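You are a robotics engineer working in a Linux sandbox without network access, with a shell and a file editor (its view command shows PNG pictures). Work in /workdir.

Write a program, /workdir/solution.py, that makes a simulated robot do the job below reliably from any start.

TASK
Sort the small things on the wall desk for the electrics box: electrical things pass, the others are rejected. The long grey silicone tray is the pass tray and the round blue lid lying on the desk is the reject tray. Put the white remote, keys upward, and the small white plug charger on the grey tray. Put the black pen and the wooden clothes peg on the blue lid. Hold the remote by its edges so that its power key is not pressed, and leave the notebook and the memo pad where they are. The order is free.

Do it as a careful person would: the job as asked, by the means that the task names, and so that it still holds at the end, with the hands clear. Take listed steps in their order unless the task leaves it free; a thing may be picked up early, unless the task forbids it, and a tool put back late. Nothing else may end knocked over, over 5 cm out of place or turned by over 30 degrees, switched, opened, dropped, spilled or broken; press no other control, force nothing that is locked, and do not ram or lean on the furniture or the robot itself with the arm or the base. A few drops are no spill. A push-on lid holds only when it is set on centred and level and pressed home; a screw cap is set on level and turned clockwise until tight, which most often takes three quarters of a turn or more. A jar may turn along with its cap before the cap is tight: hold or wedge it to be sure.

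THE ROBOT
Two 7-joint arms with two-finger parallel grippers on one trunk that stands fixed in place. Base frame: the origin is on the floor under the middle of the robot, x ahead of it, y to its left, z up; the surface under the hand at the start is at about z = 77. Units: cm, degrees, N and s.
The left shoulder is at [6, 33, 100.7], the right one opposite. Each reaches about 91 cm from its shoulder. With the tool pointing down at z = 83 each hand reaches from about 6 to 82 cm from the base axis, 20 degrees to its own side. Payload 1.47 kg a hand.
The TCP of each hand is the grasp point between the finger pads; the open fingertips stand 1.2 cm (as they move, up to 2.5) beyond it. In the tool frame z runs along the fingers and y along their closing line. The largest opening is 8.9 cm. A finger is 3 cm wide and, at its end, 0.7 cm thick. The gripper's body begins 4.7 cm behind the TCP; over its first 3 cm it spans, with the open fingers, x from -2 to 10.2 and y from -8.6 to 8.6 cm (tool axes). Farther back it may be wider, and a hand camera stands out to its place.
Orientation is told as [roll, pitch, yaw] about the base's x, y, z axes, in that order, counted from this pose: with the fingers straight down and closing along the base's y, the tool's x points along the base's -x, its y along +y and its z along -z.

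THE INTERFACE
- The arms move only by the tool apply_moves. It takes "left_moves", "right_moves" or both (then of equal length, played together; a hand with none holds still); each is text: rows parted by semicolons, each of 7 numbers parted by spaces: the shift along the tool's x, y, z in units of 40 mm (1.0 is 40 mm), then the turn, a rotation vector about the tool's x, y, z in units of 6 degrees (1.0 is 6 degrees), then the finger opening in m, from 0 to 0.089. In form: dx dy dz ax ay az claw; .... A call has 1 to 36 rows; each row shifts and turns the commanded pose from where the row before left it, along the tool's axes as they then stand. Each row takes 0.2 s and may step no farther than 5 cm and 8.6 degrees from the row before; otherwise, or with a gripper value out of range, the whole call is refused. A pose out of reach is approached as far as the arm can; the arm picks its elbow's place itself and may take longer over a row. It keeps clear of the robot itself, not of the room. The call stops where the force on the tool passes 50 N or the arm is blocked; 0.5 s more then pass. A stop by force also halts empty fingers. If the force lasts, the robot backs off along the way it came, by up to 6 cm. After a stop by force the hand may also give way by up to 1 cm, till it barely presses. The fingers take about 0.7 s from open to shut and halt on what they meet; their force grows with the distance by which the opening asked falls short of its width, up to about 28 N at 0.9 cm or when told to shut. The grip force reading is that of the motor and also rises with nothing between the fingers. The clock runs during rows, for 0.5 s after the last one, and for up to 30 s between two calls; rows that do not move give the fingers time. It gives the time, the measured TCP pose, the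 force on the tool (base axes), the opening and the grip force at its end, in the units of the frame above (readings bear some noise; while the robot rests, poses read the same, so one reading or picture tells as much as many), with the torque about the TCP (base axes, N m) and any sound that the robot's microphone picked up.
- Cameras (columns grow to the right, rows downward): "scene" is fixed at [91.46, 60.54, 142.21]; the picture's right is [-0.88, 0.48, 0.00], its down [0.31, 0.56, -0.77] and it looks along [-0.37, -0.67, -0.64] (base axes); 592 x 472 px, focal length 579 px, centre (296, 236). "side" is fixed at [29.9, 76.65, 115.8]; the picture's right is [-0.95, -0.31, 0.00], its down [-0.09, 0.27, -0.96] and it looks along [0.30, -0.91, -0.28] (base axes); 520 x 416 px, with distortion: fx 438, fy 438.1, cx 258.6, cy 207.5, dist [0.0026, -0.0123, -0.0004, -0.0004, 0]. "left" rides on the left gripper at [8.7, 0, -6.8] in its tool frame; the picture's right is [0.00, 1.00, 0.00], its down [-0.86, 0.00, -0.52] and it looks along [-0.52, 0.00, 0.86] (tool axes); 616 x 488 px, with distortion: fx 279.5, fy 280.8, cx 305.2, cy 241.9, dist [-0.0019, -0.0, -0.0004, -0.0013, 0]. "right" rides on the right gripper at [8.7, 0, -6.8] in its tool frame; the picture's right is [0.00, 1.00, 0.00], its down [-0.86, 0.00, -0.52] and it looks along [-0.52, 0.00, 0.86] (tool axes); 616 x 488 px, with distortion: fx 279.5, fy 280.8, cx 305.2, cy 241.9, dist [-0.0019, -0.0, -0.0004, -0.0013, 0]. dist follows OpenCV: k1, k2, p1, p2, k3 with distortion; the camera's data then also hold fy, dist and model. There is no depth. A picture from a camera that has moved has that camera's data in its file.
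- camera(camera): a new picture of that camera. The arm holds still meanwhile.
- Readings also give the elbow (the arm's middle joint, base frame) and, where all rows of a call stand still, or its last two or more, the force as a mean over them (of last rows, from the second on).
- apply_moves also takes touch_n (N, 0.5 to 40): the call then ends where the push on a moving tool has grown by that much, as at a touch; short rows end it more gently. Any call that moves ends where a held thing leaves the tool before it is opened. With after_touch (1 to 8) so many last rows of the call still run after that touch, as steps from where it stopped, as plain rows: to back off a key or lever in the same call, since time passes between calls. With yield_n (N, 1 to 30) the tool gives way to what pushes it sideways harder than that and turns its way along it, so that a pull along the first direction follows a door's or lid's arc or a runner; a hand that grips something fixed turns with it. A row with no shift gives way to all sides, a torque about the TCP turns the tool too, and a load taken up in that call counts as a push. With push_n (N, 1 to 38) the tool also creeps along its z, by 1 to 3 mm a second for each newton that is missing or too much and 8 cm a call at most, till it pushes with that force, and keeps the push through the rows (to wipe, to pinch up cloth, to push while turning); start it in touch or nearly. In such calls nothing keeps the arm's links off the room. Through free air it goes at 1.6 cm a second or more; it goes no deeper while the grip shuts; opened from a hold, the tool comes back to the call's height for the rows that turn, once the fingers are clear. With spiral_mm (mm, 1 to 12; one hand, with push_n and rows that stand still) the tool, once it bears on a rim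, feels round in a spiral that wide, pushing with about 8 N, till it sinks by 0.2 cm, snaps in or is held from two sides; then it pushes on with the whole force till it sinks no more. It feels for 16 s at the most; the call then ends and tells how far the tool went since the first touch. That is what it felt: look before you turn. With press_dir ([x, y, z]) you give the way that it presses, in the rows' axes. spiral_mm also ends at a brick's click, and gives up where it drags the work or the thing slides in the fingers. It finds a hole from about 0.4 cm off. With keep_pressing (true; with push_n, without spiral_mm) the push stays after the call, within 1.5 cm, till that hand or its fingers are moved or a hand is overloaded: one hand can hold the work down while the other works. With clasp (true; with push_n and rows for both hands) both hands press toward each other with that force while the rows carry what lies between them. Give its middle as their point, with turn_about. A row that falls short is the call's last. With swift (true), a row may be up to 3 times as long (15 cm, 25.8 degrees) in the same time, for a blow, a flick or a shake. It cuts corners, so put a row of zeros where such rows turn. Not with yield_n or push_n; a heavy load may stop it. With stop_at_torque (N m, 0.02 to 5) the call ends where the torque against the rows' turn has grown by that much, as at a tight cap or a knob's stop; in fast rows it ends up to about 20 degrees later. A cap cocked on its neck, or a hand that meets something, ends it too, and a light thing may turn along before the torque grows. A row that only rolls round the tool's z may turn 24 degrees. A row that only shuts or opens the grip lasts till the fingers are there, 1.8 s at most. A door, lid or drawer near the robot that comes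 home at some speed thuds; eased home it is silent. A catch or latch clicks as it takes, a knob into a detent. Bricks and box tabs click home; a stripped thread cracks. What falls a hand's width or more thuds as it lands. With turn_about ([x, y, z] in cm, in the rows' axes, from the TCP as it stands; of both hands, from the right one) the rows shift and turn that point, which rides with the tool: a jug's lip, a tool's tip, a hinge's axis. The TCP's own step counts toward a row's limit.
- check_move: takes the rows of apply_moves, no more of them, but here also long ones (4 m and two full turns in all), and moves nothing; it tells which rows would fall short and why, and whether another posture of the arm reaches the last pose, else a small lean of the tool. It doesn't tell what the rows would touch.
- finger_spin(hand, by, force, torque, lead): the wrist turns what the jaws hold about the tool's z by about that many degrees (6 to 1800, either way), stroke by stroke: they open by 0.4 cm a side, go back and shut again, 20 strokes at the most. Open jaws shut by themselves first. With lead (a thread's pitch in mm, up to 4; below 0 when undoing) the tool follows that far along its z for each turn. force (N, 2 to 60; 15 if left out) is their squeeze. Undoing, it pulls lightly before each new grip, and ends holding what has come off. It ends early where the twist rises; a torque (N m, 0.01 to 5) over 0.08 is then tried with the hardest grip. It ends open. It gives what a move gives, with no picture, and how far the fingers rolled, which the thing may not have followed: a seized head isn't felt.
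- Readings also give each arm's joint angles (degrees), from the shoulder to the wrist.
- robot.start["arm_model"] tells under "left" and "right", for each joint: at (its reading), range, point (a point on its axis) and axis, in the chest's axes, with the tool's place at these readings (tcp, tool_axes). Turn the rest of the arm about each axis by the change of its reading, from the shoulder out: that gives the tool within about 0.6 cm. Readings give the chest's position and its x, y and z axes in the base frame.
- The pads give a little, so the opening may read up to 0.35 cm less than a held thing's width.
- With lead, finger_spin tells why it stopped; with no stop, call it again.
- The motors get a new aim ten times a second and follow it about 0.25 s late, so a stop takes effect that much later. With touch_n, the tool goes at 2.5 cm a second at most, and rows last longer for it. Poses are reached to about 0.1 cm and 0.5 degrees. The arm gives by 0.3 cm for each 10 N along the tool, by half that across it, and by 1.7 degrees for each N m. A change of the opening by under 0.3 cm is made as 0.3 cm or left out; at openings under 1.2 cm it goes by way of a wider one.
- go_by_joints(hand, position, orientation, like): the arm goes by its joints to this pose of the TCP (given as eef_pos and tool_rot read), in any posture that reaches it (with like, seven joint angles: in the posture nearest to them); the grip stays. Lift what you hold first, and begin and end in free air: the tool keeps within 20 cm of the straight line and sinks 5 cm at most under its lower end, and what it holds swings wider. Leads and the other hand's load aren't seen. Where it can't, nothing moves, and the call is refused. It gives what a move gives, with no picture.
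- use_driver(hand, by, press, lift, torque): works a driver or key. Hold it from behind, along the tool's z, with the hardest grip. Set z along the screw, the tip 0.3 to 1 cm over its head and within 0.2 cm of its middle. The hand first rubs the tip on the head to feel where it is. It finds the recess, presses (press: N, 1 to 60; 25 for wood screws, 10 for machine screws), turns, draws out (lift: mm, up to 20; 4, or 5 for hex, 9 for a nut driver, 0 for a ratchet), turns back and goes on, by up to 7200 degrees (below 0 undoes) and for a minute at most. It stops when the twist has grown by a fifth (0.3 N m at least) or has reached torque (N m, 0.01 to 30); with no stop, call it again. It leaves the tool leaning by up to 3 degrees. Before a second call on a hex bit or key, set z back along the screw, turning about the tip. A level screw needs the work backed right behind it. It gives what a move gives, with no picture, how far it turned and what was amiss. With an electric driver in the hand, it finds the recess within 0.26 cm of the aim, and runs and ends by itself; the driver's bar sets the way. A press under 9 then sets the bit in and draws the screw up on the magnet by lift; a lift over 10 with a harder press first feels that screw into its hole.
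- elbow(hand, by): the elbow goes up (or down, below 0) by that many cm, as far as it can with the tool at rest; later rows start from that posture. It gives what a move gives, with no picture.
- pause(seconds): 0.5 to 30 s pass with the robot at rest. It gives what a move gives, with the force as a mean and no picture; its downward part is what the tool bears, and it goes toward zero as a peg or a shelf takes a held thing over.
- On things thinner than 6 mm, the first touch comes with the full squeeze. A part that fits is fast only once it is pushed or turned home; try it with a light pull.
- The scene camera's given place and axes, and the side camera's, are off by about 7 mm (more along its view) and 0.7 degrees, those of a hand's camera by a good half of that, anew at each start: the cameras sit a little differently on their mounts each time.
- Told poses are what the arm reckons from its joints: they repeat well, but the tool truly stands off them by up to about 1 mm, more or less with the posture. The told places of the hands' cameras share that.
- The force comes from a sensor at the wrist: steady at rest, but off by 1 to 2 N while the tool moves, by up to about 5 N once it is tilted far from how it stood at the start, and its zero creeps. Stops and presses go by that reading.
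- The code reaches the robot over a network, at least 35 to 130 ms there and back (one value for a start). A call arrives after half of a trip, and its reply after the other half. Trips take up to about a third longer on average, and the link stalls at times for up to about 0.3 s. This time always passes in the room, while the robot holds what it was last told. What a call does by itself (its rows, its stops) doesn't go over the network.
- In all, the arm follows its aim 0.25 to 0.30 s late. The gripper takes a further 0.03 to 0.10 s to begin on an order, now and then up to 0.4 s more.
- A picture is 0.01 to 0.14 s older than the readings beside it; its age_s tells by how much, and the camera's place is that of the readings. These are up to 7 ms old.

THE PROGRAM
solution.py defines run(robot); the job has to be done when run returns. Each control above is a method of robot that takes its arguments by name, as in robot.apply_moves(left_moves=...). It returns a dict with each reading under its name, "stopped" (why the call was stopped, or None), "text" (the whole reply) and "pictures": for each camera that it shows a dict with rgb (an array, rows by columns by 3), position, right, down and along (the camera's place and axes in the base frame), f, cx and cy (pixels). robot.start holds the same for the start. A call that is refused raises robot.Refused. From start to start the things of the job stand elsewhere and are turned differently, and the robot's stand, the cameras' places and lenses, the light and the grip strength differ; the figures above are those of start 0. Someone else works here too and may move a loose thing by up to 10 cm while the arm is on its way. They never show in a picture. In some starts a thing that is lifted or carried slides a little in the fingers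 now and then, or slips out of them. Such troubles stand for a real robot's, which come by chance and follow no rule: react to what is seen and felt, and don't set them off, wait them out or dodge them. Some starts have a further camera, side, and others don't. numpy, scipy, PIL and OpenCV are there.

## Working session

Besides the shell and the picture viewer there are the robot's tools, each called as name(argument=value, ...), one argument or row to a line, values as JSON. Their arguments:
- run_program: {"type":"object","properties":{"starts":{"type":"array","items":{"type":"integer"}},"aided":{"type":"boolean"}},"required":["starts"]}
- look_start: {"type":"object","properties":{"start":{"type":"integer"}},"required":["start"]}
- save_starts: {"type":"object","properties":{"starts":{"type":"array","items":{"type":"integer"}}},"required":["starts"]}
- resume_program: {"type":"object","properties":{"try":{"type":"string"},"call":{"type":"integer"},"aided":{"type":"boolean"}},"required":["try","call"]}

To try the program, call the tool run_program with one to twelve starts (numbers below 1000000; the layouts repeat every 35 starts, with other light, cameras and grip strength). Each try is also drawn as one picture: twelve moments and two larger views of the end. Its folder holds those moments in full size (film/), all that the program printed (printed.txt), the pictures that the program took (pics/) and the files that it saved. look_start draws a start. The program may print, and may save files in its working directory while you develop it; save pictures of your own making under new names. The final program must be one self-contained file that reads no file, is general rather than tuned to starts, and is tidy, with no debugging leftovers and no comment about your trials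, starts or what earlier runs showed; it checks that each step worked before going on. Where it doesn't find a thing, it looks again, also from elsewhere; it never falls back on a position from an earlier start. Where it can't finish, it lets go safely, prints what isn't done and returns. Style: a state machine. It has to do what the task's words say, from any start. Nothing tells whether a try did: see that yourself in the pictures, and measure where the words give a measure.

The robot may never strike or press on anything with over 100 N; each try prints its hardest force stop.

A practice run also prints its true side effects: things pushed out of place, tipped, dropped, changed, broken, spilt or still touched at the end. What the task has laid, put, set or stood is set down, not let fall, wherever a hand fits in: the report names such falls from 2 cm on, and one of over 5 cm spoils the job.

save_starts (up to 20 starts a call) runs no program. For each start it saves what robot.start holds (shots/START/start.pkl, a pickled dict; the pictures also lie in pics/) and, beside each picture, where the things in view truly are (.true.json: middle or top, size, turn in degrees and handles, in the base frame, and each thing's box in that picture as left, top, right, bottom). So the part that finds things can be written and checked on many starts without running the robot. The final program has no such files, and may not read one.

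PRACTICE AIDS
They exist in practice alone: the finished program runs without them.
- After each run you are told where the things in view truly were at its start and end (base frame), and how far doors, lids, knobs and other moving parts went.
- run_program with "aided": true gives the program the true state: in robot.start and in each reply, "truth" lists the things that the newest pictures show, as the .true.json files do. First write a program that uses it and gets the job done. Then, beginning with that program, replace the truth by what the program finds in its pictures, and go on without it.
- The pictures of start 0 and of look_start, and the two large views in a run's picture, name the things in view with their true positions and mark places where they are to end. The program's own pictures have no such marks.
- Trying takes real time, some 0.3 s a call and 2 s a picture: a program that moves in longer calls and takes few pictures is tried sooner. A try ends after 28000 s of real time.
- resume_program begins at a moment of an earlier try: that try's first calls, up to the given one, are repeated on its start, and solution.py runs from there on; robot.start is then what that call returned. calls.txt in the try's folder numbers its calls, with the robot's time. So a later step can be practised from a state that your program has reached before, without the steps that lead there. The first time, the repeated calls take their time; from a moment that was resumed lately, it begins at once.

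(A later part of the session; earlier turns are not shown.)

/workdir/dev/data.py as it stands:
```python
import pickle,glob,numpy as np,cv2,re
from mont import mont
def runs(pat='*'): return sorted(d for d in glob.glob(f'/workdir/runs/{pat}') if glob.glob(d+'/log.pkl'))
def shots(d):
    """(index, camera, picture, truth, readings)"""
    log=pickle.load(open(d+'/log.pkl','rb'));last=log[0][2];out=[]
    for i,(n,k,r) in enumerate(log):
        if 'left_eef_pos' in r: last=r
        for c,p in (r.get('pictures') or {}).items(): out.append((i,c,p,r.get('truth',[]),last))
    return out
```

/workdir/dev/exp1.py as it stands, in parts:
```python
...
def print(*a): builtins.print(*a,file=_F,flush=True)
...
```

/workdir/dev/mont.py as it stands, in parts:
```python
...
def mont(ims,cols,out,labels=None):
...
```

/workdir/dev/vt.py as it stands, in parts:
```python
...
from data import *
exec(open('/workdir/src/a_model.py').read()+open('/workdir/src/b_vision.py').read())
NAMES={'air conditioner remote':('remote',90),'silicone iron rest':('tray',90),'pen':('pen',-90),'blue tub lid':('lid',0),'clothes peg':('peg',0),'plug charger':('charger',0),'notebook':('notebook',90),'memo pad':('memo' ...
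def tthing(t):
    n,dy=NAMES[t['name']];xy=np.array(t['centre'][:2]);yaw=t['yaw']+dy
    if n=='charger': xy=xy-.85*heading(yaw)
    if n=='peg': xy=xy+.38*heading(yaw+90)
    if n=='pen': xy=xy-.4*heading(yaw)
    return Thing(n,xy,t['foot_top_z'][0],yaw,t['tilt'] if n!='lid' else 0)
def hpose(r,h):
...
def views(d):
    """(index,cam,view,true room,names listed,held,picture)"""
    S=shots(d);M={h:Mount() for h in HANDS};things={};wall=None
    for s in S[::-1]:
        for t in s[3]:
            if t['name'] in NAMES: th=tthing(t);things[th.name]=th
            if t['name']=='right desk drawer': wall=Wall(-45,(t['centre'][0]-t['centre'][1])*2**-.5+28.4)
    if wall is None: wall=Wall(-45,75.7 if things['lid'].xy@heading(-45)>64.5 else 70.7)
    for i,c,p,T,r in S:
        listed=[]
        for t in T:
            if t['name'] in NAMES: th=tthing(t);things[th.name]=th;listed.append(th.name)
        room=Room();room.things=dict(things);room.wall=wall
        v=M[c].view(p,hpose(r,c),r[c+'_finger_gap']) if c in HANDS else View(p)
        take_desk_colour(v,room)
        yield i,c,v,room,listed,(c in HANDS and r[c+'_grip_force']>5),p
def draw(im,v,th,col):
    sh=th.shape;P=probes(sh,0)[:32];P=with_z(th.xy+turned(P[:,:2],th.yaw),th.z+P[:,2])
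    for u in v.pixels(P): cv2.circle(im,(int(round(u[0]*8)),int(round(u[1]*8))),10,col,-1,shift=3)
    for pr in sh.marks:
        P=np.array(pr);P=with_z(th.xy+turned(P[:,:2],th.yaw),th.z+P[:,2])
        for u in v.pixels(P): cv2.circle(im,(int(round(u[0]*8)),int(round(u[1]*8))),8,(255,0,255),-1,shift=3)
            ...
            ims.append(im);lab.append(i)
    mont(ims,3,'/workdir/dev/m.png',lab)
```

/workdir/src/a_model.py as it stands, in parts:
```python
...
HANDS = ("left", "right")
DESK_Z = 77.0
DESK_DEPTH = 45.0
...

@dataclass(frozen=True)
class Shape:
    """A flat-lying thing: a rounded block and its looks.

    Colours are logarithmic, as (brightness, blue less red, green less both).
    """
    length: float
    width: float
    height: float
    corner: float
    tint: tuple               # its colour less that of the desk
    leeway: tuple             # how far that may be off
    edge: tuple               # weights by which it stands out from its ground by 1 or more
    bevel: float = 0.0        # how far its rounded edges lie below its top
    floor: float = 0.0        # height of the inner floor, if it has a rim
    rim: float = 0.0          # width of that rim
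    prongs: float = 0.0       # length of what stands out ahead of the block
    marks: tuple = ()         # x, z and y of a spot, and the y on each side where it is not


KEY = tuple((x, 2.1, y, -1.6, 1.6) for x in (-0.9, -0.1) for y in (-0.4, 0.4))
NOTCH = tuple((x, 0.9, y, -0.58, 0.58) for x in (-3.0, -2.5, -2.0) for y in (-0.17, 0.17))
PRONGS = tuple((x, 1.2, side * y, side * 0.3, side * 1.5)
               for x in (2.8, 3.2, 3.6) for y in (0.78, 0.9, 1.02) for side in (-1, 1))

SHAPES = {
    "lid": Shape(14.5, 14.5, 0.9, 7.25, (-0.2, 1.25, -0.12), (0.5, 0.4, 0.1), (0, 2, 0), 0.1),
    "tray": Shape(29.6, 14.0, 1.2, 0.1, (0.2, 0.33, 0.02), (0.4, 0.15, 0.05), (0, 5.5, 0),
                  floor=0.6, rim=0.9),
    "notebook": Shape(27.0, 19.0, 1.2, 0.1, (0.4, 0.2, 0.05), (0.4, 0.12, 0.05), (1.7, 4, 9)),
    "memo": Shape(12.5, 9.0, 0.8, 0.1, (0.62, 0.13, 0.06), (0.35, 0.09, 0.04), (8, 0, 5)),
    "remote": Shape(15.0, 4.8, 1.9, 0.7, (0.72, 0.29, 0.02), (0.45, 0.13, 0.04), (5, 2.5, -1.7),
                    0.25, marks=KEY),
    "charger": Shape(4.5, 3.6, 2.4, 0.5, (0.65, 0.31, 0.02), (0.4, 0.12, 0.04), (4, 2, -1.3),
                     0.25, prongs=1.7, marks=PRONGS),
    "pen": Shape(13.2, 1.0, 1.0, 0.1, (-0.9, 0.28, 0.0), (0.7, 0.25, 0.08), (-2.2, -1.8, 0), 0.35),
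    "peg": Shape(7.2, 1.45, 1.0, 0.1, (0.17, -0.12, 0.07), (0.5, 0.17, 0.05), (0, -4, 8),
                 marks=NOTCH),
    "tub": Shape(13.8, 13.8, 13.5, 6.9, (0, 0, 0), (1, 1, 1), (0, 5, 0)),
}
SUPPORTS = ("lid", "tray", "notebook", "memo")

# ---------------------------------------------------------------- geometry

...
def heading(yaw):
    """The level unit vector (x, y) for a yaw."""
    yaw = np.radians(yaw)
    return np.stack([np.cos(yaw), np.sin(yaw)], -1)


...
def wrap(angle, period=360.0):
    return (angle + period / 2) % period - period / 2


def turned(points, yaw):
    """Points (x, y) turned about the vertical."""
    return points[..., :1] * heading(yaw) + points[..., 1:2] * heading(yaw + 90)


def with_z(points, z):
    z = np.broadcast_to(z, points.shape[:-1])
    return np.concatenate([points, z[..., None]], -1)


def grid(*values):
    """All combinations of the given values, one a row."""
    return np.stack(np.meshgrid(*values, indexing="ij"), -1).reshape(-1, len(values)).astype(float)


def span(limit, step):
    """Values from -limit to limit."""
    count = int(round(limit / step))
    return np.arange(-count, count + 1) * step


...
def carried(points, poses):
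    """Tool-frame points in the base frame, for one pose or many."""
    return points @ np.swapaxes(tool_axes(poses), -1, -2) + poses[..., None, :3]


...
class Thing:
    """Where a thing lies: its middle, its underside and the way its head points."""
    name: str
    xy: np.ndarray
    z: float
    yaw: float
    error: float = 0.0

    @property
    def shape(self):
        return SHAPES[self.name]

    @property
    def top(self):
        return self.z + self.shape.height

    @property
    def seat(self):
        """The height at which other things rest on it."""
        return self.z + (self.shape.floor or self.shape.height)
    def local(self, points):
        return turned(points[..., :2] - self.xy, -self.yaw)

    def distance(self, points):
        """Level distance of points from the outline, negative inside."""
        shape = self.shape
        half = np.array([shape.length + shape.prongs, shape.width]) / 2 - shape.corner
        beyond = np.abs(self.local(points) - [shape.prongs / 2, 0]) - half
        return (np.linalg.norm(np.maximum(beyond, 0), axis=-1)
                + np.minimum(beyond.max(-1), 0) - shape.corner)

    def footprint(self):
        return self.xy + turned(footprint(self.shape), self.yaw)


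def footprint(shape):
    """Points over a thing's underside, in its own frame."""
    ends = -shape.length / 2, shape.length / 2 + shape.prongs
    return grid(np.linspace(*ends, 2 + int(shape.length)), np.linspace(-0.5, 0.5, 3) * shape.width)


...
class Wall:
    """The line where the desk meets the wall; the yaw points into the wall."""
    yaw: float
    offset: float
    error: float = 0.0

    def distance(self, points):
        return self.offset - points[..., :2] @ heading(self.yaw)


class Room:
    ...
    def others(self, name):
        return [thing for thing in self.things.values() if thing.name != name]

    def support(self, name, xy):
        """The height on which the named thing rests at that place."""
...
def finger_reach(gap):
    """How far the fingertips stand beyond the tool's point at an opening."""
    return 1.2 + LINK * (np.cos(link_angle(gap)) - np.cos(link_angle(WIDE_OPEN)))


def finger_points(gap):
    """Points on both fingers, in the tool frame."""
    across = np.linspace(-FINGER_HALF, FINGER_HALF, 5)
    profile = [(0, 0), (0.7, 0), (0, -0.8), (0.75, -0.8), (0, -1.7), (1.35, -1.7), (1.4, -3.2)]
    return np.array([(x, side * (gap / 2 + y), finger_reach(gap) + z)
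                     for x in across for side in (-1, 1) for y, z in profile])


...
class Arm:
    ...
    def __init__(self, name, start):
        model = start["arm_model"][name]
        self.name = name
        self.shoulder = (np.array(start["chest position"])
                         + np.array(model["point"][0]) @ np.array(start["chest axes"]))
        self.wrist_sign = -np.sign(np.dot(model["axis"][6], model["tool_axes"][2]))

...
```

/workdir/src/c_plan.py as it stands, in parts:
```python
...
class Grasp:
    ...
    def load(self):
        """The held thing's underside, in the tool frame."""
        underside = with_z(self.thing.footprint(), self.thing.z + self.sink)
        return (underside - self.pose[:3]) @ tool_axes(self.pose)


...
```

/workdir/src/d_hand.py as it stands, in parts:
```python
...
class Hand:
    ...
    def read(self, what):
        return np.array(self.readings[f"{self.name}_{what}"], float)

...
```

```bash
cd /workdir/src; cp a_model.py ../dev/a_model_v1.py; cp b_vision.py ../dev/b_vision_v1.py; cp c_plan.py ../dev/c_plan_v1.py; cp d_hand.py ../dev/d_hand_v1.py
python - <<'E'
s=open('a_model.py').read()
a=s.index('@dataclass(frozen=True)\nclass Shape');b=s.index('# ---------------------------------------------------------------- geometry')
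s=s[:a]+'''@dataclass(frozen=True)
class Looks:
    """Colours are logarithmic: brightness, blue less red, green less both."""
    tint: tuple               # its colour less that of the desk
    leeway: tuple             # how far that may be off
    contrast: tuple           # weights by which it stands out from its ground by 1 or more
    needs: tuple              # least clearness of its outline, its faintest side and its marks
    marks: tuple = ()         # x, z and y of a spot, and the y on each side where it is not
    glossy: bool = False      # a highlight may cover half its width


@dataclass(frozen=True)
class Shape:
    """A flat-lying thing as a block with rounded corners."""
    length: float
    width: float
    height: float
    looks: Looks = None
    corner: float = 0.1
    bevel: float = 0.0        # how far its rounded edges lie below its top
    floor: float = 0.0        # height of the inner floor, if it has a rim
    rim: float = 0.0          # width of that rim
    prongs: float = 0.0       # length of what stands out ahead of the block


KEY = tuple((x, 2.1, y, -1.6, 1.6) for x in (-0.9, -0.1) for y in (-0.4, 0.4))
NOTCH = tuple((x, 0.9, y, -0.58, 0.58) for x in (-3.0, -2.5, -2.0) for y in (-0.17, 0.17))
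PRONGS = tuple((x, 1.2, side * y, side * 0.3, side * 1.5)
               for x in (2.8, 3.2, 3.6) for y in (0.78, 0.9, 1.02) for side in (-1, 1))

BLUE = Looks((-0.2, 1.25, -0.12), (0.5, 0.4, 0.1), (0, 2, 0), (0.6, 0.3, 0))
SILICONE = Looks((0.25, 0.33, 0.02), (0.4, 0.15, 0.05), (0, 5.5, 0), (0.5, -1, 0))
COVER = Looks((0.45, 0.2, 0.05), (0.45, 0.12, 0.05), (1.7, 4, 9), (0.5, 0.2, 0))
PAPER = Looks((0.62, 0.13, 0.06), (0.4, 0.09, 0.04), (8, 0, 5), (0.5, 0.3, 0))
KEYED = Looks((0.65, 0.3, 0.02), (0.5, 0.14, 0.04), (4, 2, -1.3), (0.5, 0.2, 0.4), KEY)
PRONGED = Looks((0.6, 0.31, 0.02), (0.45, 0.13, 0.04), (3, 1.5, -1), (0.7, 0.5, 0.1), PRONGS)
BLACK = Looks((-0.9, 0.28, 0), (0.7, 0.25, 0.08), (-1.6, -1.4, 0), (0.6, 0.2, 0), glossy=True)
WOOD = Looks((0.17, -0.12, 0.07), (0.5, 0.17, 0.05), (0, -4, 8), (0.3, 0.1, 0.4), NOTCH)

SHAPES = {
    "lid": Shape(14.5, 14.5, 0.9, BLUE, corner=7.25, bevel=0.1),
    "tray": Shape(29.6, 14.0, 1.2, SILICONE, floor=0.6, rim=0.9),
    "notebook": Shape(27.0, 19.0, 1.2, COVER),
    "memo": Shape(12.5, 9.0, 0.8, PAPER),
    "remote": Shape(15.0, 4.8, 1.9, KEYED, corner=0.7, bevel=0.25),
    "charger": Shape(4.5, 3.6, 2.4, PRONGED, corner=0.5, bevel=0.25, prongs=1.7),
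    "pen": Shape(13.2, 1.0, 1.0, BLACK, bevel=0.35),
    "peg": Shape(7.2, 1.45, 1.0, WOOD),
}
SUPPORTS = ("lid", "tray", "notebook", "memo")
TUB = Shape(14.4, 14.4, 13.5, corner=7.2)

'''+s[b:]
s=s.replace('''    name: str
    xy: np.ndarray
    z: float
    yaw: float
    error: float = 0.0

    @property
    def shape(self):
        return SHAPES[self.name]
''','''    name: str
    shape: Shape
    xy: np.ndarray
    z: float
    yaw: float
    error: float              # how far from there it may be
''')
s=s.replace('''    offset: float
    error: float = 0.0
''','''    offset: float
''')
open('a_model.py','w').write(s)
E
cat > b_vision.py <<'E'


# ---------------------------------------------------------------- seeing

COLOUR_AXES = np.float32([[1 / 3, 1 / 3, 1 / 3], [-1, 0, 1], [-0.5, 1, -0.5]])
MOUNT_SHIFTS = grid(span(1.2, 0.1), span(1.2, 0.1), span(2.2, 0.2))
SIDE_PROBES = 8
COARSEST = 0.4                # the largest pixel on the desk that is of use


def pick(image, columns, rows):
    return cv2.remap(image, np.ascontiguousarray(columns), np.ascontiguousarray(rows),
                     cv2.INTER_LINEAR, borderValue=(np.nan,) * 3)


def average(values, unseen=0.0):
    """The mean along the last axis, with a stand-in for what can't be seen."""
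    return np.nan_to_num(values, nan=unseen).mean(-1)


class View:
    """A picture in log colours; what can't be seen in it is not a number."""

    def __init__(self, picture):
        self.lens = np.array([[picture["f"], 0, picture["cx"]],
                              [0, picture.get("fy", picture["f"]), picture["cy"]], [0, 0, 1]])
        self.axes = np.array([picture["right"], picture["down"], picture["along"]])
        self.position = np.array(picture["position"], float)
        self.desk_colour = None
        rgb = cv2.undistort(picture["rgb"], self.lens, np.array(picture.get("dist", [0.0] * 5)))
        rgb = cv2.GaussianBlur(rgb.astype(np.float32), (0, 0), 1.0)
        self.logs = np.log(rgb + 8) @ COLOUR_AXES.T
        self.logs[rgb.min(-1) > 250] = np.nan
        self.logs[:2] = self.logs[-2:] = self.logs[:, :2] = self.logs[:, -2:] = np.nan

    def pixels(self, points):
        image = (points - self.position) @ (self.lens @ self.axes).T
        return (image[..., :2] / np.maximum(image[..., 2:], 0.5)).astype(np.float32)

    def hide(self, points):
        """Blanks out the convex body with these corners."""
        points = points[(points - self.position) @ self.axes[2] > 0.5]
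        if len(points):
            mask = np.zeros(self.logs.shape[:2], np.uint8)
            cv2.fillConvexPoly(mask, cv2.convexHull(self.pixels(points).astype(np.int32)), 1)
            self.logs[cv2.dilate(mask, np.ones((7, 7))) > 0] = np.nan

    def colours(self, points):
        pixels = self.pixels(points).reshape(-1, points.shape[-2], 2)
        return pick(self.logs, pixels[..., 0], pixels[..., 1]).reshape(points.shape)

    def grain(self, xy):
        """The size of a pixel at those points on the desk."""
        way = with_z(xy, DESK_Z) - self.position
        return np.sum(way ** 2, -1) / np.abs(way[..., 2]) / self.lens[0, 0]

    def desk_points(self, wall, step):
        """The points of a grid over the desk that show well."""
        xy = self.position[:2] + grid(span(75, step), span(75, step))
        height, width = self.logs.shape[:2]
        columns, rows = np.clip(self.pixels(with_z(xy, DESK_Z + 1)), 0, [width - 1, height - 1]).T
        keep = np.isfinite(self.logs[rows.astype(int), columns.astype(int), 0])
        if wall:
            keep &= np.abs(wall.distance(xy) - DESK_DEPTH / 2) < DESK_DEPTH / 2
        return xy[keep & (self.grain(xy) < COARSEST)]


class Mount:
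    """Learns from the outlines of its own fingers how a hand's camera truly sits."""

    def __init__(self):
        self.evidence = -0.01 * np.sum((MOUNT_SHIFTS * [1, 1, 0.5]) ** 2, 1)

    def view(self, picture, pose, gap):
        """The picture from the camera's true place, with the fingers blanked out."""
        view = View(picture)
        tip = np.array([0, gap / 2, finger_reach(gap)])
        outline = tip + [(1.5, 0.8, -1.5), (1.5, 0.7, 0), (1.5, 0, 0), (-1.5, 0, 0), (-1.5, 0, -3)]
        links = np.vstack([tip + grid((-1.6, 1.6), (0.3, 2.3), (-3.4,)),
                           grid((-1.6, 1.6), (0.5, 7.0), (-6.5,))])
        finger = finger_points(gap)
        mirrors = np.array([[1, 1, 1], [1, -1, 1]])
        if gap > 5.5:
            for mirror in mirrors:
                self.weigh(view, carried(outline * mirror, pose))
        view.position += MOUNT_SHIFTS[self.evidence.argmax()] @ view.axes
        for mirror, part in itertools.product(mirrors, (finger[finger[:, 1] > 0], links)):
            view.hide(carried(part * mirror, pose))
        return view

    def weigh(self, view, corners):
        for start, end in zip(corners, corners[1:]):
            along = view.pixels(end) - view.pixels(start)
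            across = along[::-1] * np.float32([2, -2]) / np.linalg.norm(along)
            edge = np.linspace(start, end, 7)[1:-1] - (MOUNT_SHIFTS @ view.axes)[:, None]
            one, other = (pick(view.logs, *np.moveaxis(view.pixels(edge) + step, -1, 0))
                          for step in (across, -across))
            self.evidence += average(np.tanh(np.linalg.norm((one - other) * [3, 1.2, 1.4], axis=-1)))


@dataclass(frozen=True)
class Sighting:
    thing: Thing
    outline: float            # how clear the part of its outline is that shows
    faintest: float           # the same for its least clear side
    marks: float
    shown: float              # the share of its outline that shows

    @property
    def merit(self):
        return self.outline + 0.3 * self.faintest + 0.5 * self.marks + 0.2 * self.shown

    def convinces(self, expected):
        """Less is asked of a thing that is seen where it was expected."""
        outline, faintest, marks = self.thing.shape.looks.needs
        if expected:
            return self.shown > 0.55 and self.outline > 0.6 * outline and self.marks >= 0.4 * marks
        return (self.shown > 0.7 and self.outline > outline and self.faintest > faintest
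                and self.marks >= marks)


class Finder:
    """Fits one shape to one view.  A place is x, y, z and yaw."""

    def __init__(self, view, room, name, shape):
        self.view, self.room, self.name, self.shape = view, room, name, shape
        self.reach = float(np.clip(0.25 * shape.width, 0.55, 1.4))
        self.round = 2 * shape.corner >= shape.width
        self.turn = 0.0 if self.round else np.degrees(2 / np.hypot(shape.length, shape.width))
        likeness = np.ones(view.logs.shape[:2], np.float32)
        if view.desk_colour is not None:
            off = view.logs - np.float32(view.desk_colour + shape.looks.tint)
            likeness = 1 / (1 + (0.5 * np.sum((off / np.float32(shape.looks.leeway)) ** 2, -1)) ** 2)
        self.image = np.dstack([view.logs @ np.float32(shape.looks.contrast), likeness,
                                view.logs[..., 0]])

    def sample(self, places, points):
        """Contrast, likeness and brightness at points of the shape, for each place."""
        lens = self.view.lens @ self.view.axes
        along = heading(places[:, 3])
        columns = [along @ lens[:, :2].T, along @ [lens[:, 1], -lens[:, 0]],
                   np.broadcast_to(lens[:, 2], (len(places), 3)),
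                   (places[:, :3] - self.view.position) @ lens.T]
        matrices = np.stack(columns, -1).swapaxes(0, 1).astype(np.float32)
        u, v, w = matrices @ np.vstack([points.T, np.ones(len(points))]).astype(np.float32)
        w = np.maximum(w, 0.5)
        return pick(self.image, u / w, v / w)

    def probes(self, reach):
        """Points just outside the shape at its top and at its foot, and just inside its top."""
        shape = self.shape
        half = np.array([shape.length, shape.width]) / 2
        along = np.linspace(-1, 1, 2 * SIDE_PROBES + 1)[1::2]
        box = half * np.vstack([turned(grid([1], along), yaw) for yaw in (0, 90, 180, 270)])
        core = np.clip(box, shape.corner - half, half - shape.corner)
        outward = (box - core) / np.linalg.norm(box - core, axis=1, keepdims=True)
        outside = core + (shape.corner + reach) * outward
        inset = min(reach, 0.28 * shape.width)
        inside = np.clip(core + (shape.corner - inset) * outward, inset - half, half - inset)
        top = shape.height - shape.bevel
        rings = [with_z(outside, top), with_z(outside, shape.bevel), with_z(inside, top)]
        if shape.looks.glossy:
            rings.append(with_z(inside * [1, -1], top))
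        return np.vstack(rings)

    def steps(self, places, reach, strictness):
        """How clearly each probe shows the shape's edge, from -1 to 1, at each place.
        With strictness, an edge counts only as far as the colour within is right."""
        values = self.sample(places, self.probes(reach))
        high, low, *insides = np.split(values, values.shape[1] // (4 * SIDE_PROBES), axis=1)
        ground = np.minimum(high[..., 0], low[..., 0])
        return np.max([np.tanh(inside[..., 0] - ground) * (1 - strictness * (1 - inside[..., 1]))
                       for inside in insides], 0)

    def match(self, places, reach, strictness):
        parts = np.array_split(places, len(places) // 4000 + 1)
        return np.concatenate([average(self.steps(part, reach, strictness), 0.3) for part in parts])

    def marks(self, places):
        """How clearly the shape's marks show, from 0 to 1, at each place."""
        points = [(x, y, z) for x, z, *across in self.shape.looks.marks for y in across]
        if not points:
            return np.zeros(len(places))
        values = self.sample(places, np.array(points))[..., 2].reshape(len(places), -1, 3)
        return average(np.tanh(np.abs(values[..., 0] - np.median(values, -1)) / 0.3), 0.05)

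    def seeds(self, xy):
        """The most promising places on a coarse grid, apart from each other."""
        count = 1 if self.round else int(180 / (1.3 * self.reach * self.turn))
        points = np.repeat(with_z(xy, self.room.support(self.name, xy)), count, 0)
        places = np.column_stack([points, np.tile(np.arange(count) * 180 / count, len(xy))])
        seeds = []
        for place in places[np.argsort(-self.match(places, self.reach, 1.0))[:600]]:
            if len(seeds) < 10 and all(np.linalg.norm(place[:2] - seed[:2]) > 2.5 * self.reach
                                       or abs(wrap(place[3] - seed[3], 180)) > 40 for seed in seeds):
                seeds.append(place)
        return seeds

    def fit(self, place):
        """The sighting at the best place near this one."""
        grain = self.view.grain(place[:2])
        moves = grid(span(1, 0.5), span(1, 0.5), [0], np.unique(self.turn * span(1, 0.5)))
        for step in self.reach * 0.6 ** np.arange(7):
            places = place + step * moves
            place = places[self.match(places, max(step, 2 * grain, 0.2), 0.3).argmax()]
            place[2] = self.room.support(self.name, place[:2])
        both = place + [[0, 0, 0, 0], [0, 0, 0, 180]]
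        marks = self.marks(both)
        place = both[marks.argmax()]
        sides = self.steps(place[None], max(2.5 * grain, 0.35), 0.6).reshape(4, -1)
        counts, sums = np.isfinite(sides).sum(1), np.nansum(sides, 1)
        shown = max(counts.sum(), 1) / sides.size
        faintest = np.min(sums / np.maximum(counts, 1), where=counts > 2, initial=1.0)
        thing = Thing(self.name, self.shape, place[:2], place[2], place[3], 3 * grain / shown)
        return Sighting(thing, sums.sum() / sides.size / shown, faintest, marks.max(), shown)
E
cd ../dev; python - <<'E'
s=open('vt.py').read()
s=s.replace("return Thing(n,xy,t['foot_top_z'][0],yaw,t['tilt'] if n!='lid' else 0)","return Thing(n,SHAPES.get(n,TUB),xy,t['foot_top_z'][0],yaw,t['tilt'] if n!='lid' else 0)")
s=s.replace("        take_desk_colour(v,room)\n","""        xy=v.desk_points(wall,2.0)
        for t in room.things.values(): xy=xy[t.distance(xy)>1.5]
        if len(xy): D.setdefault(c,[]).append(v.colours(with_z(xy,DESK_Z)))
        if c in D: v.desk_colour=np.nanmedian(np.vstack(D[c]),0)
""").replace("things={};wall=None","things={};wall=None;D={}")
a=s.index('def draw');b=s.index('def rgb')
s=s[:a]+'''def outline(th):
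    f=Finder.__new__(Finder);f.shape=th.shape if th.shape.looks else replace(th.shape,looks=BLUE);P=f.probes(0)[:32]
    return with_z(th.xy+turned(P[:,:2],th.yaw),th.z+P[:,2])
def draw(im,v,th,col):
    for u in v.pixels(outline(th)): cv2.circle(im,(int(round(u[0]*8)),int(round(u[1]*8))),10,col,-1,shift=3)
'''+s[b:]
open('vt.py','w').write(s)
E
cat > v5.py <<'E'
from vt import *
cv2.setNumThreads(1)
part=int(sys.argv[1]);R=[];names=sys.argv[2].split(',') if len(sys.argv)>2 else SHAPES
for d in runs()[part::2]:
    for i,c,v,room,listed,held,p in views(d):
        if held or v.desk_colour is None or c not in HANDS: continue
        if 'tub' in room.things:
            t=room.things['tub'];ring=t.xy+7.2*heading(np.arange(0,360,30));v.hide(np.vstack([with_z(ring,77),with_z(ring,90.5)]))
        for n in names:
            if n not in room.things: continue
            th=room.things[n];sh=th.shape;t0=time.time()
            F=Finder(v,room,n,sh);xy=v.desk_points(room.wall,1.3*F.reach)
            if not len(xy): continue
            f=[F.fit(s) for s in F.seeds(xy)]
            R.append(dict(run=d,i=i,c=c,n=n,t=time.time()-t0,listed=n in listed,tilt=th.error,vis=np.isfinite(v.colours(with_z(th.footprint(),th.top))[:,0]).mean(),grain=v.grain(th.xy),
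              f=[dict(d=np.linalg.norm(s.thing.xy-th.xy),loc=th.local(s.thing.xy),dy=wrap(s.thing.yaw-th.yaw),xy=s.thing.xy,z=s.thing.z,yaw=s.thing.yaw,e=s.outline,w=s.faintest,sh=s.shown,m=s.marks,k=s.merit,g=v.grain(s.thing.xy),
                 along=max(np.mean(np.abs(o.distance(s.thing.footprint()))<1.2) for o in room.others(n)),
                 on=[o.name for o in room.others(n) if o.distance(s.thing.xy)<.5]) for s in f]))
pickle.dump(R,open(f'G{part}.pkl','wb'))
E
cat > v6.py <<'E'
import pickle,numpy as np,sys
np.set_printoptions(precision=2,suppress=True,linewidth=200)
R=pickle.load(open('G0.pkl','rb'))+pickle.load(open('G1.pkl','rb'))
GO=('pen','peg','remote','charger')
def isgood(n,s): return s['d']<2 and (n=='lid' or abs((s['dy']+90)%180-90)<25)
if __name__=='__main__':
  for n in ('lid','tray','notebook','memo')+GO:
    Q=[r for r in R if r['n']==n]
    if not Q: continue
    T=[];F=[];miss=[]
    for r in Q:
        good=[s for s in r['f'] if isgood(n,s)]
        if r['listed'] and r['vis']>.85 and r['grain']<.3:
            if good: s=max(good,key=lambda s:s['k']);T.append((s['k'],s['e'],s['w'],s['m'],s['sh'],s['along'],r['grain'],r['run'][-9:],r['i'],r['c'],s['loc']))
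            else: miss.append((r['run'][-9:],r['i'],r['c'],'%.2f'%r['grain']))
        for s in r['f']:
            if not isgood(n,s) and s['sh']>.7 and not (set(s['on'])&set(GO)) and not (n=='pen' and s['along']>.6): F.append((s['k'],s['e'],s['w'],s['m'],s['sh'],s['along'],s['g'],r['run'][-9:],r['i'],r['c'],round(s['d'],1),s['on'])) 
    T.sort(key=lambda t:t[0]);F.sort(key=lambda t:-t[0])
    A=np.array([t[:4] for t in T])
    print(n,'time %.2f'%np.max([r['t'] for r in Q]),'true',len(T),'missed',len(miss),miss[:4])
    print('  pct 0/5/25  e',np.percentile(A[:,1],[0,5,25]),'w',np.percentile(A[:,2],[0,5,25]),'m',np.percentile(A[:,3],[0,5,25]))
    for t in T[:3]: print('      T ',np.array(t[:7]),*t[7:])
    for t in F[:4]: print('      F ',np.array(t[:7]),*t[7:])
E
(python v5.py 0 & python v5.py 1; wait); python v6.py
```

```text
lid time 0.09 true 40 missed 0 []
  pct 0/5/25  e [0.62 0.84 0.91] w [0.23 0.67 0.8 ] m [0. 0. 0.]
      T  [0.84 0.62 0.23 0.   0.78 0.23 0.08] 07_start9 32 right [-0.07  0.17]
      T  [1.23 0.85 0.66 0.   0.88 0.15 0.11] 05_start6 31 left [-0.11  0.42]
      T  [1.27 0.9  0.67 0.   0.81 0.17 0.08] 07_start2 32 right [-0.24  0.31]
      F  [0.51 0.3  0.21 0.   0.72 0.06 0.29] 07_start8 0 right 3.3 []
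      F  [ 0.49  0.33 -0.02  0.    0.84  0.08  0.25] 07_start9 0 right 2.0 []
      F  [0.49 0.28 0.02 0.   1.   0.15 0.21] 04_start0 32 right 8.6 []
      F  [0.43 0.23 0.   0.   1.   0.15 0.12] 05_start4 57 left 5.1 []
tray time 0.38 true 26 missed 0 []
  pct 0/5/25  e [0.6  0.68 0.73] w [-0.    0.    0.07] m [0. 0. 0.]
      T  [0.8  0.6  0.02 0.   0.94 0.05 0.13] 05_start4 71 right [-0.17 -0.  ]
      T  [0.86 0.67 0.02 0.   0.91 0.   0.15] 07_start8 0 right [0.21 0.19]
      T  [0.87 0.7  0.01 0.   0.88 0.   0.11] 5_start17 0 right [0.51 0.09]
      F  [0.74 0.51 0.24 0.   0.81 0.11 0.23] 07_start1 0 left 2.3 []
      F  [0.74 0.49 0.27 0.   0.84 0.11 0.23] 07_start5 0 left 2.5 []
      F  [0.71 0.54 0.08 0.   0.72 0.   0.25] 07_start5 0 left 5.3 []
      F  [0.71 0.51 0.01 0.   1.   0.   0.21] 07_start5 0 left 5.6 []
notebook time 0.39 true 30 missed 0 []
  pct 0/5/25  e [0.36 0.66 0.75] w [0.21 0.25 0.47] m [0. 0. 0.]
      T  [0.56 0.36 0.25 0.   0.62 0.22 0.09] 07_start1 35 left [-0.24  0.44]
      T  [0.83 0.62 0.21 0.   0.75 0.22 0.1 ] 07_start9 35 left [0.   0.07]
      T  [0.98 0.72 0.25 0.   0.94 0.2  0.15] 05_start6 3 left [ 0.02 -0.36]
      F  [0.84 0.56 0.35 0.   0.88 0.33 0.22] 07_start8 0 left 2.1 ['memo']
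      F  [0.82 0.59 0.31 0.   0.72 0.09 0.26] 5_start10 0 left 6.4 []
      F  [0.8  0.54 0.23 0.   0.97 0.21 0.25] 07_start3 0 left 2.3 []
      F  [0.75 0.51 0.25 0.   0.81 0.1  0.21] 7_start11 0 left 6.5 []
memo time 0.23 true 39 missed 0 []
  pct 0/5/25  e [0.69 0.74 0.83] w [0.06 0.23 0.66] m [0. 0. 0.]
      T  [0.93 0.69 0.23 0.   0.88 0.29 0.11] 05_start4 60 right [ 0.34 -0.28]
      T  [0.97 0.72 0.24 0.   0.91 0.29 0.16] 05_start6 31 left [ 0.39 -0.18]
      T  [0.98 0.8  0.06 0.   0.81 0.38 0.13] 5_start10 43 right [ 0.2  -0.77]
      F  [1.06 0.7  0.67 0.   0.81 0.38 0.21] 7_start11 0 left 14.3 ['notebook']
      F  [1.02 0.67 0.64 0.   0.78 0.33 0.26] 07_start8 0 left 13.8 ['notebook']
      F  [1.   0.7  0.52 0.   0.75 0.31 0.21] 05_start4 0 right 0.1 ['notebook']
      F  [1.   0.65 0.48 0.   1.   0.33 0.26] 5_start10 0 left 13.9 ['notebook']
pen time 1.82 true 64 missed 2 [('5_start17', 0, 'left', '0.25'), ('7_start11', 0, 'left', '0.18')]
  pct 0/5/25  e [0.39 0.47 0.77] w [0.12 0.22 0.54] m [0. 0. 0.]
      T  [0.62 0.39 0.12 0.   1.   0.38 0.27] 05_start4 0 left [ 0.14 -1.46]
      T  [0.71 0.47 0.16 0.   1.   0.33 0.26] 07_start3 0 left [-0.18 -1.49]
      T  [0.72 0.45 0.22 0.   1.   0.38 0.3 ] 07_start5 0 left [ 0.27 -1.47]
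      F  [1.26 0.86 0.74 0.   0.91 0.33 0.07] 5_start10 59 left 22.8 ['tray']
      F  [1.23 0.86 0.71 0.   0.75 0.33 0.07] 5_start17 46 left 21.5 ['tray']
      F  [1.21 0.84 0.68 0.   0.84 0.33 0.07] 07_start2 46 left 22.7 ['tray']
      F  [1.21 0.83 0.68 0.   0.88 0.33 0.07] 07_start5 46 left 22.4 ['tray']
peg time 0.93 true 59 missed 0 []
  pct 0/5/25  e [0.47 0.58 0.69] w [0.2  0.24 0.44] m [0.19 0.38 0.68]
      T  [1.02 0.58 0.48 0.19 1.   0.   0.27] 07_start5 0 right [ 0.51 -0.3 ]
      T  [1.08 0.47 0.22 0.68 1.   0.   0.07] 07_start2 21 right [0.35 0.1 ]
      T  [1.13 0.52 0.25 0.67 1.   0.   0.13] 07_start7 0 right [0.41 0.09]
      F  [1.27 0.73 0.68 0.36 0.81 1.   0.12] 05_start6 33 left 17.7 ['notebook', 'memo']
      F  [1.25 0.7  0.63 0.35 0.91 1.   0.1 ] 5_start10 48 left 16.5 ['memo', 'notebook']
      F  [1.24 0.56 0.29 0.88 0.72 0.33 0.16] 05_start4 71 right 2.1 ['lid']
      F  [1.22 0.7  0.66 0.29 0.88 1.   0.11] 05_start6 33 left 16.3 ['notebook', 'memo']
remote time 0.27 true 61 missed 0 []
  pct 0/5/25  e [0.78 0.79 0.85] w [0.34 0.4  0.63] m [0.48 0.8  0.99]
      T  [1.34 0.8  0.37 0.51 0.88 0.06 0.17] 05_start4 3 left [ 0.16 -0.02]
      T  [1.44 0.84 0.61 0.48 0.88 0.   0.15] 07_start9 3 left [-0.13 -0.16]
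      T  [1.46 0.78 0.34 0.8  0.91 0.1  0.17] 5_start10 3 left [0.06 0.17]
      F  [1.31 0.92 0.8  0.   0.75 0.12 0.31] 05_start4 0 right 2.1 ['notebook']
      F  [1.3  0.87 0.79 0.04 0.88 0.02 0.31] 05_start4 0 right 2.3 ['notebook']
      F  [1.26 0.61 0.34 0.76 0.84 0.27 0.14] 07_start9 35 left 10.3 ['notebook']
      F  [1.23 0.84 0.72 0.   0.91 0.08 0.16] 5_start10 3 left 5.0 ['notebook']
charger time 0.25 true 43 missed 0 []
  pct 0/5/25  e [0.73 0.82 0.91] w [0.16 0.7  0.84] m [0.06 0.11 0.25]
      T  [1.33 0.73 0.16 0.71 1.   0.   0.07] 5_start10 61 left [0.04 0.2 ]
      T  [1.37 0.76 0.62 0.45 1.   0.   0.07] 5_start10 72 left [-0.34  0.18]
      T  [1.46 0.92 0.84 0.19 1.   0.   0.07] 04_start0 49 left [-0.19 -0.02]
      F  [1.49 0.98 0.97 0.03 1.   0.   0.29] 5_start10 0 left 0.6 []
      F  [1.48 0.97 0.96 0.05 1.   0.   0.36] 04_start0 0 left 0.5 []
      F  [1.48 0.99 0.97 0.01 1.   0.   0.35] 07_start1 0 left 0.2 []
      F  [1.44 0.96 0.94 0.   1.   0.   0.41] 5_start17 0 left 0.8 []
```

```bash
cd /workdir/dev; cat > v8.py <<'E'
from vt import *
from v6 import R,GO,isgood
mode=sys.argv[1];want=[]
for n in sys.argv[2].split(','):
    L=[]
    for r in R:
        if r['n']!=n or r['i']==0: continue
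        good=[s for s in r['f'] if isgood(n,s)]
        if mode=='T' and r['listed'] and r['vis']>.7 and r['grain']<.25:
            s=max(good,key=lambda s:s['k']) if good else None
            L.append((s['k'] if s else -1,r,s))
        if mode=='F':
            bad=[s for s in r['f'] if not isgood(n,s) and s['d']>1.0 and s['sh']>.7 and s['g']<.25 and not set(s['on'])&set(GO) and not (n=='pen' and s['along']>.6)]
            if bad: s=max(bad,key=lambda s:s['k']);L.append((-s['k'],r,s))
    L.sort(key=lambda t:t[0]);want+=L[:int(sys.argv[3])]
out={}
for d in {w[1]['run'] for w in want}:
    for i,c,v,room,listed,held,p in views(d):
        for j,(sc,r,s) in enumerate(want):
            if (r['run'],r['i'],r['c'])==(d,i,c):
                th=Thing(r['n'],SHAPES[r['n']],s['xy'],s['z'],s['yaw'],0) if s else room.things[r['n']]
                im=np.clip(cv2.addWeighted(rgb(v),.7,p['rgb'],.6,0),0,255)
                u=v.pixels(np.append(th.xy,th.top));U=v.pixels(with_z(th.footprint(),th.top));h=max(np.abs(U-u).max()*1.5,40)
                A=np.float32([[115/h,0,115-u[0]*115/h],[0,115/h,115-u[1]*115/h]]);im=cv2.warpAffine(im,A,(230,230))
                for q in v.pixels(outline(th)): cv2.circle(im,tuple((A[:,:2]@q+A[:,2]).astype(int).tolist()),1,(0,255,0) if s else (255,0,0),-1)
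                cv2.putText(im,'%s %s %d%s'%(r['n'],d[-3:],i,c[0]),(3,14),0,.45,(255,255,0),1)
                if s: cv2.putText(im,'e%.2f w%.2f m%.2f s%.2f'%(s['e'],s['w'],s['m'],s['sh']),(3,224),0,.45,(255,255,0),1)
                out[j]=im
mont([out[j] for j in sorted(out)],7,'/workdir/dev/m.png')
E
sed -i "s/along=max(np.mean(np.abs(o.distance(s.thing.footprint()))<1.2)/along=max(np.mean(np.abs(o.distance(s.thing.footprint())+o.shape.rim*.6)<1.2+o.shape.rim*.6)/" v5.py
(python v5.py 0 & python v5.py 1; wait); python v8.py F pen,peg,charger,remote 7; cp m.png m1.png; python v8.py T pen,peg,charger,remote 7
```

```text
(no output)
```

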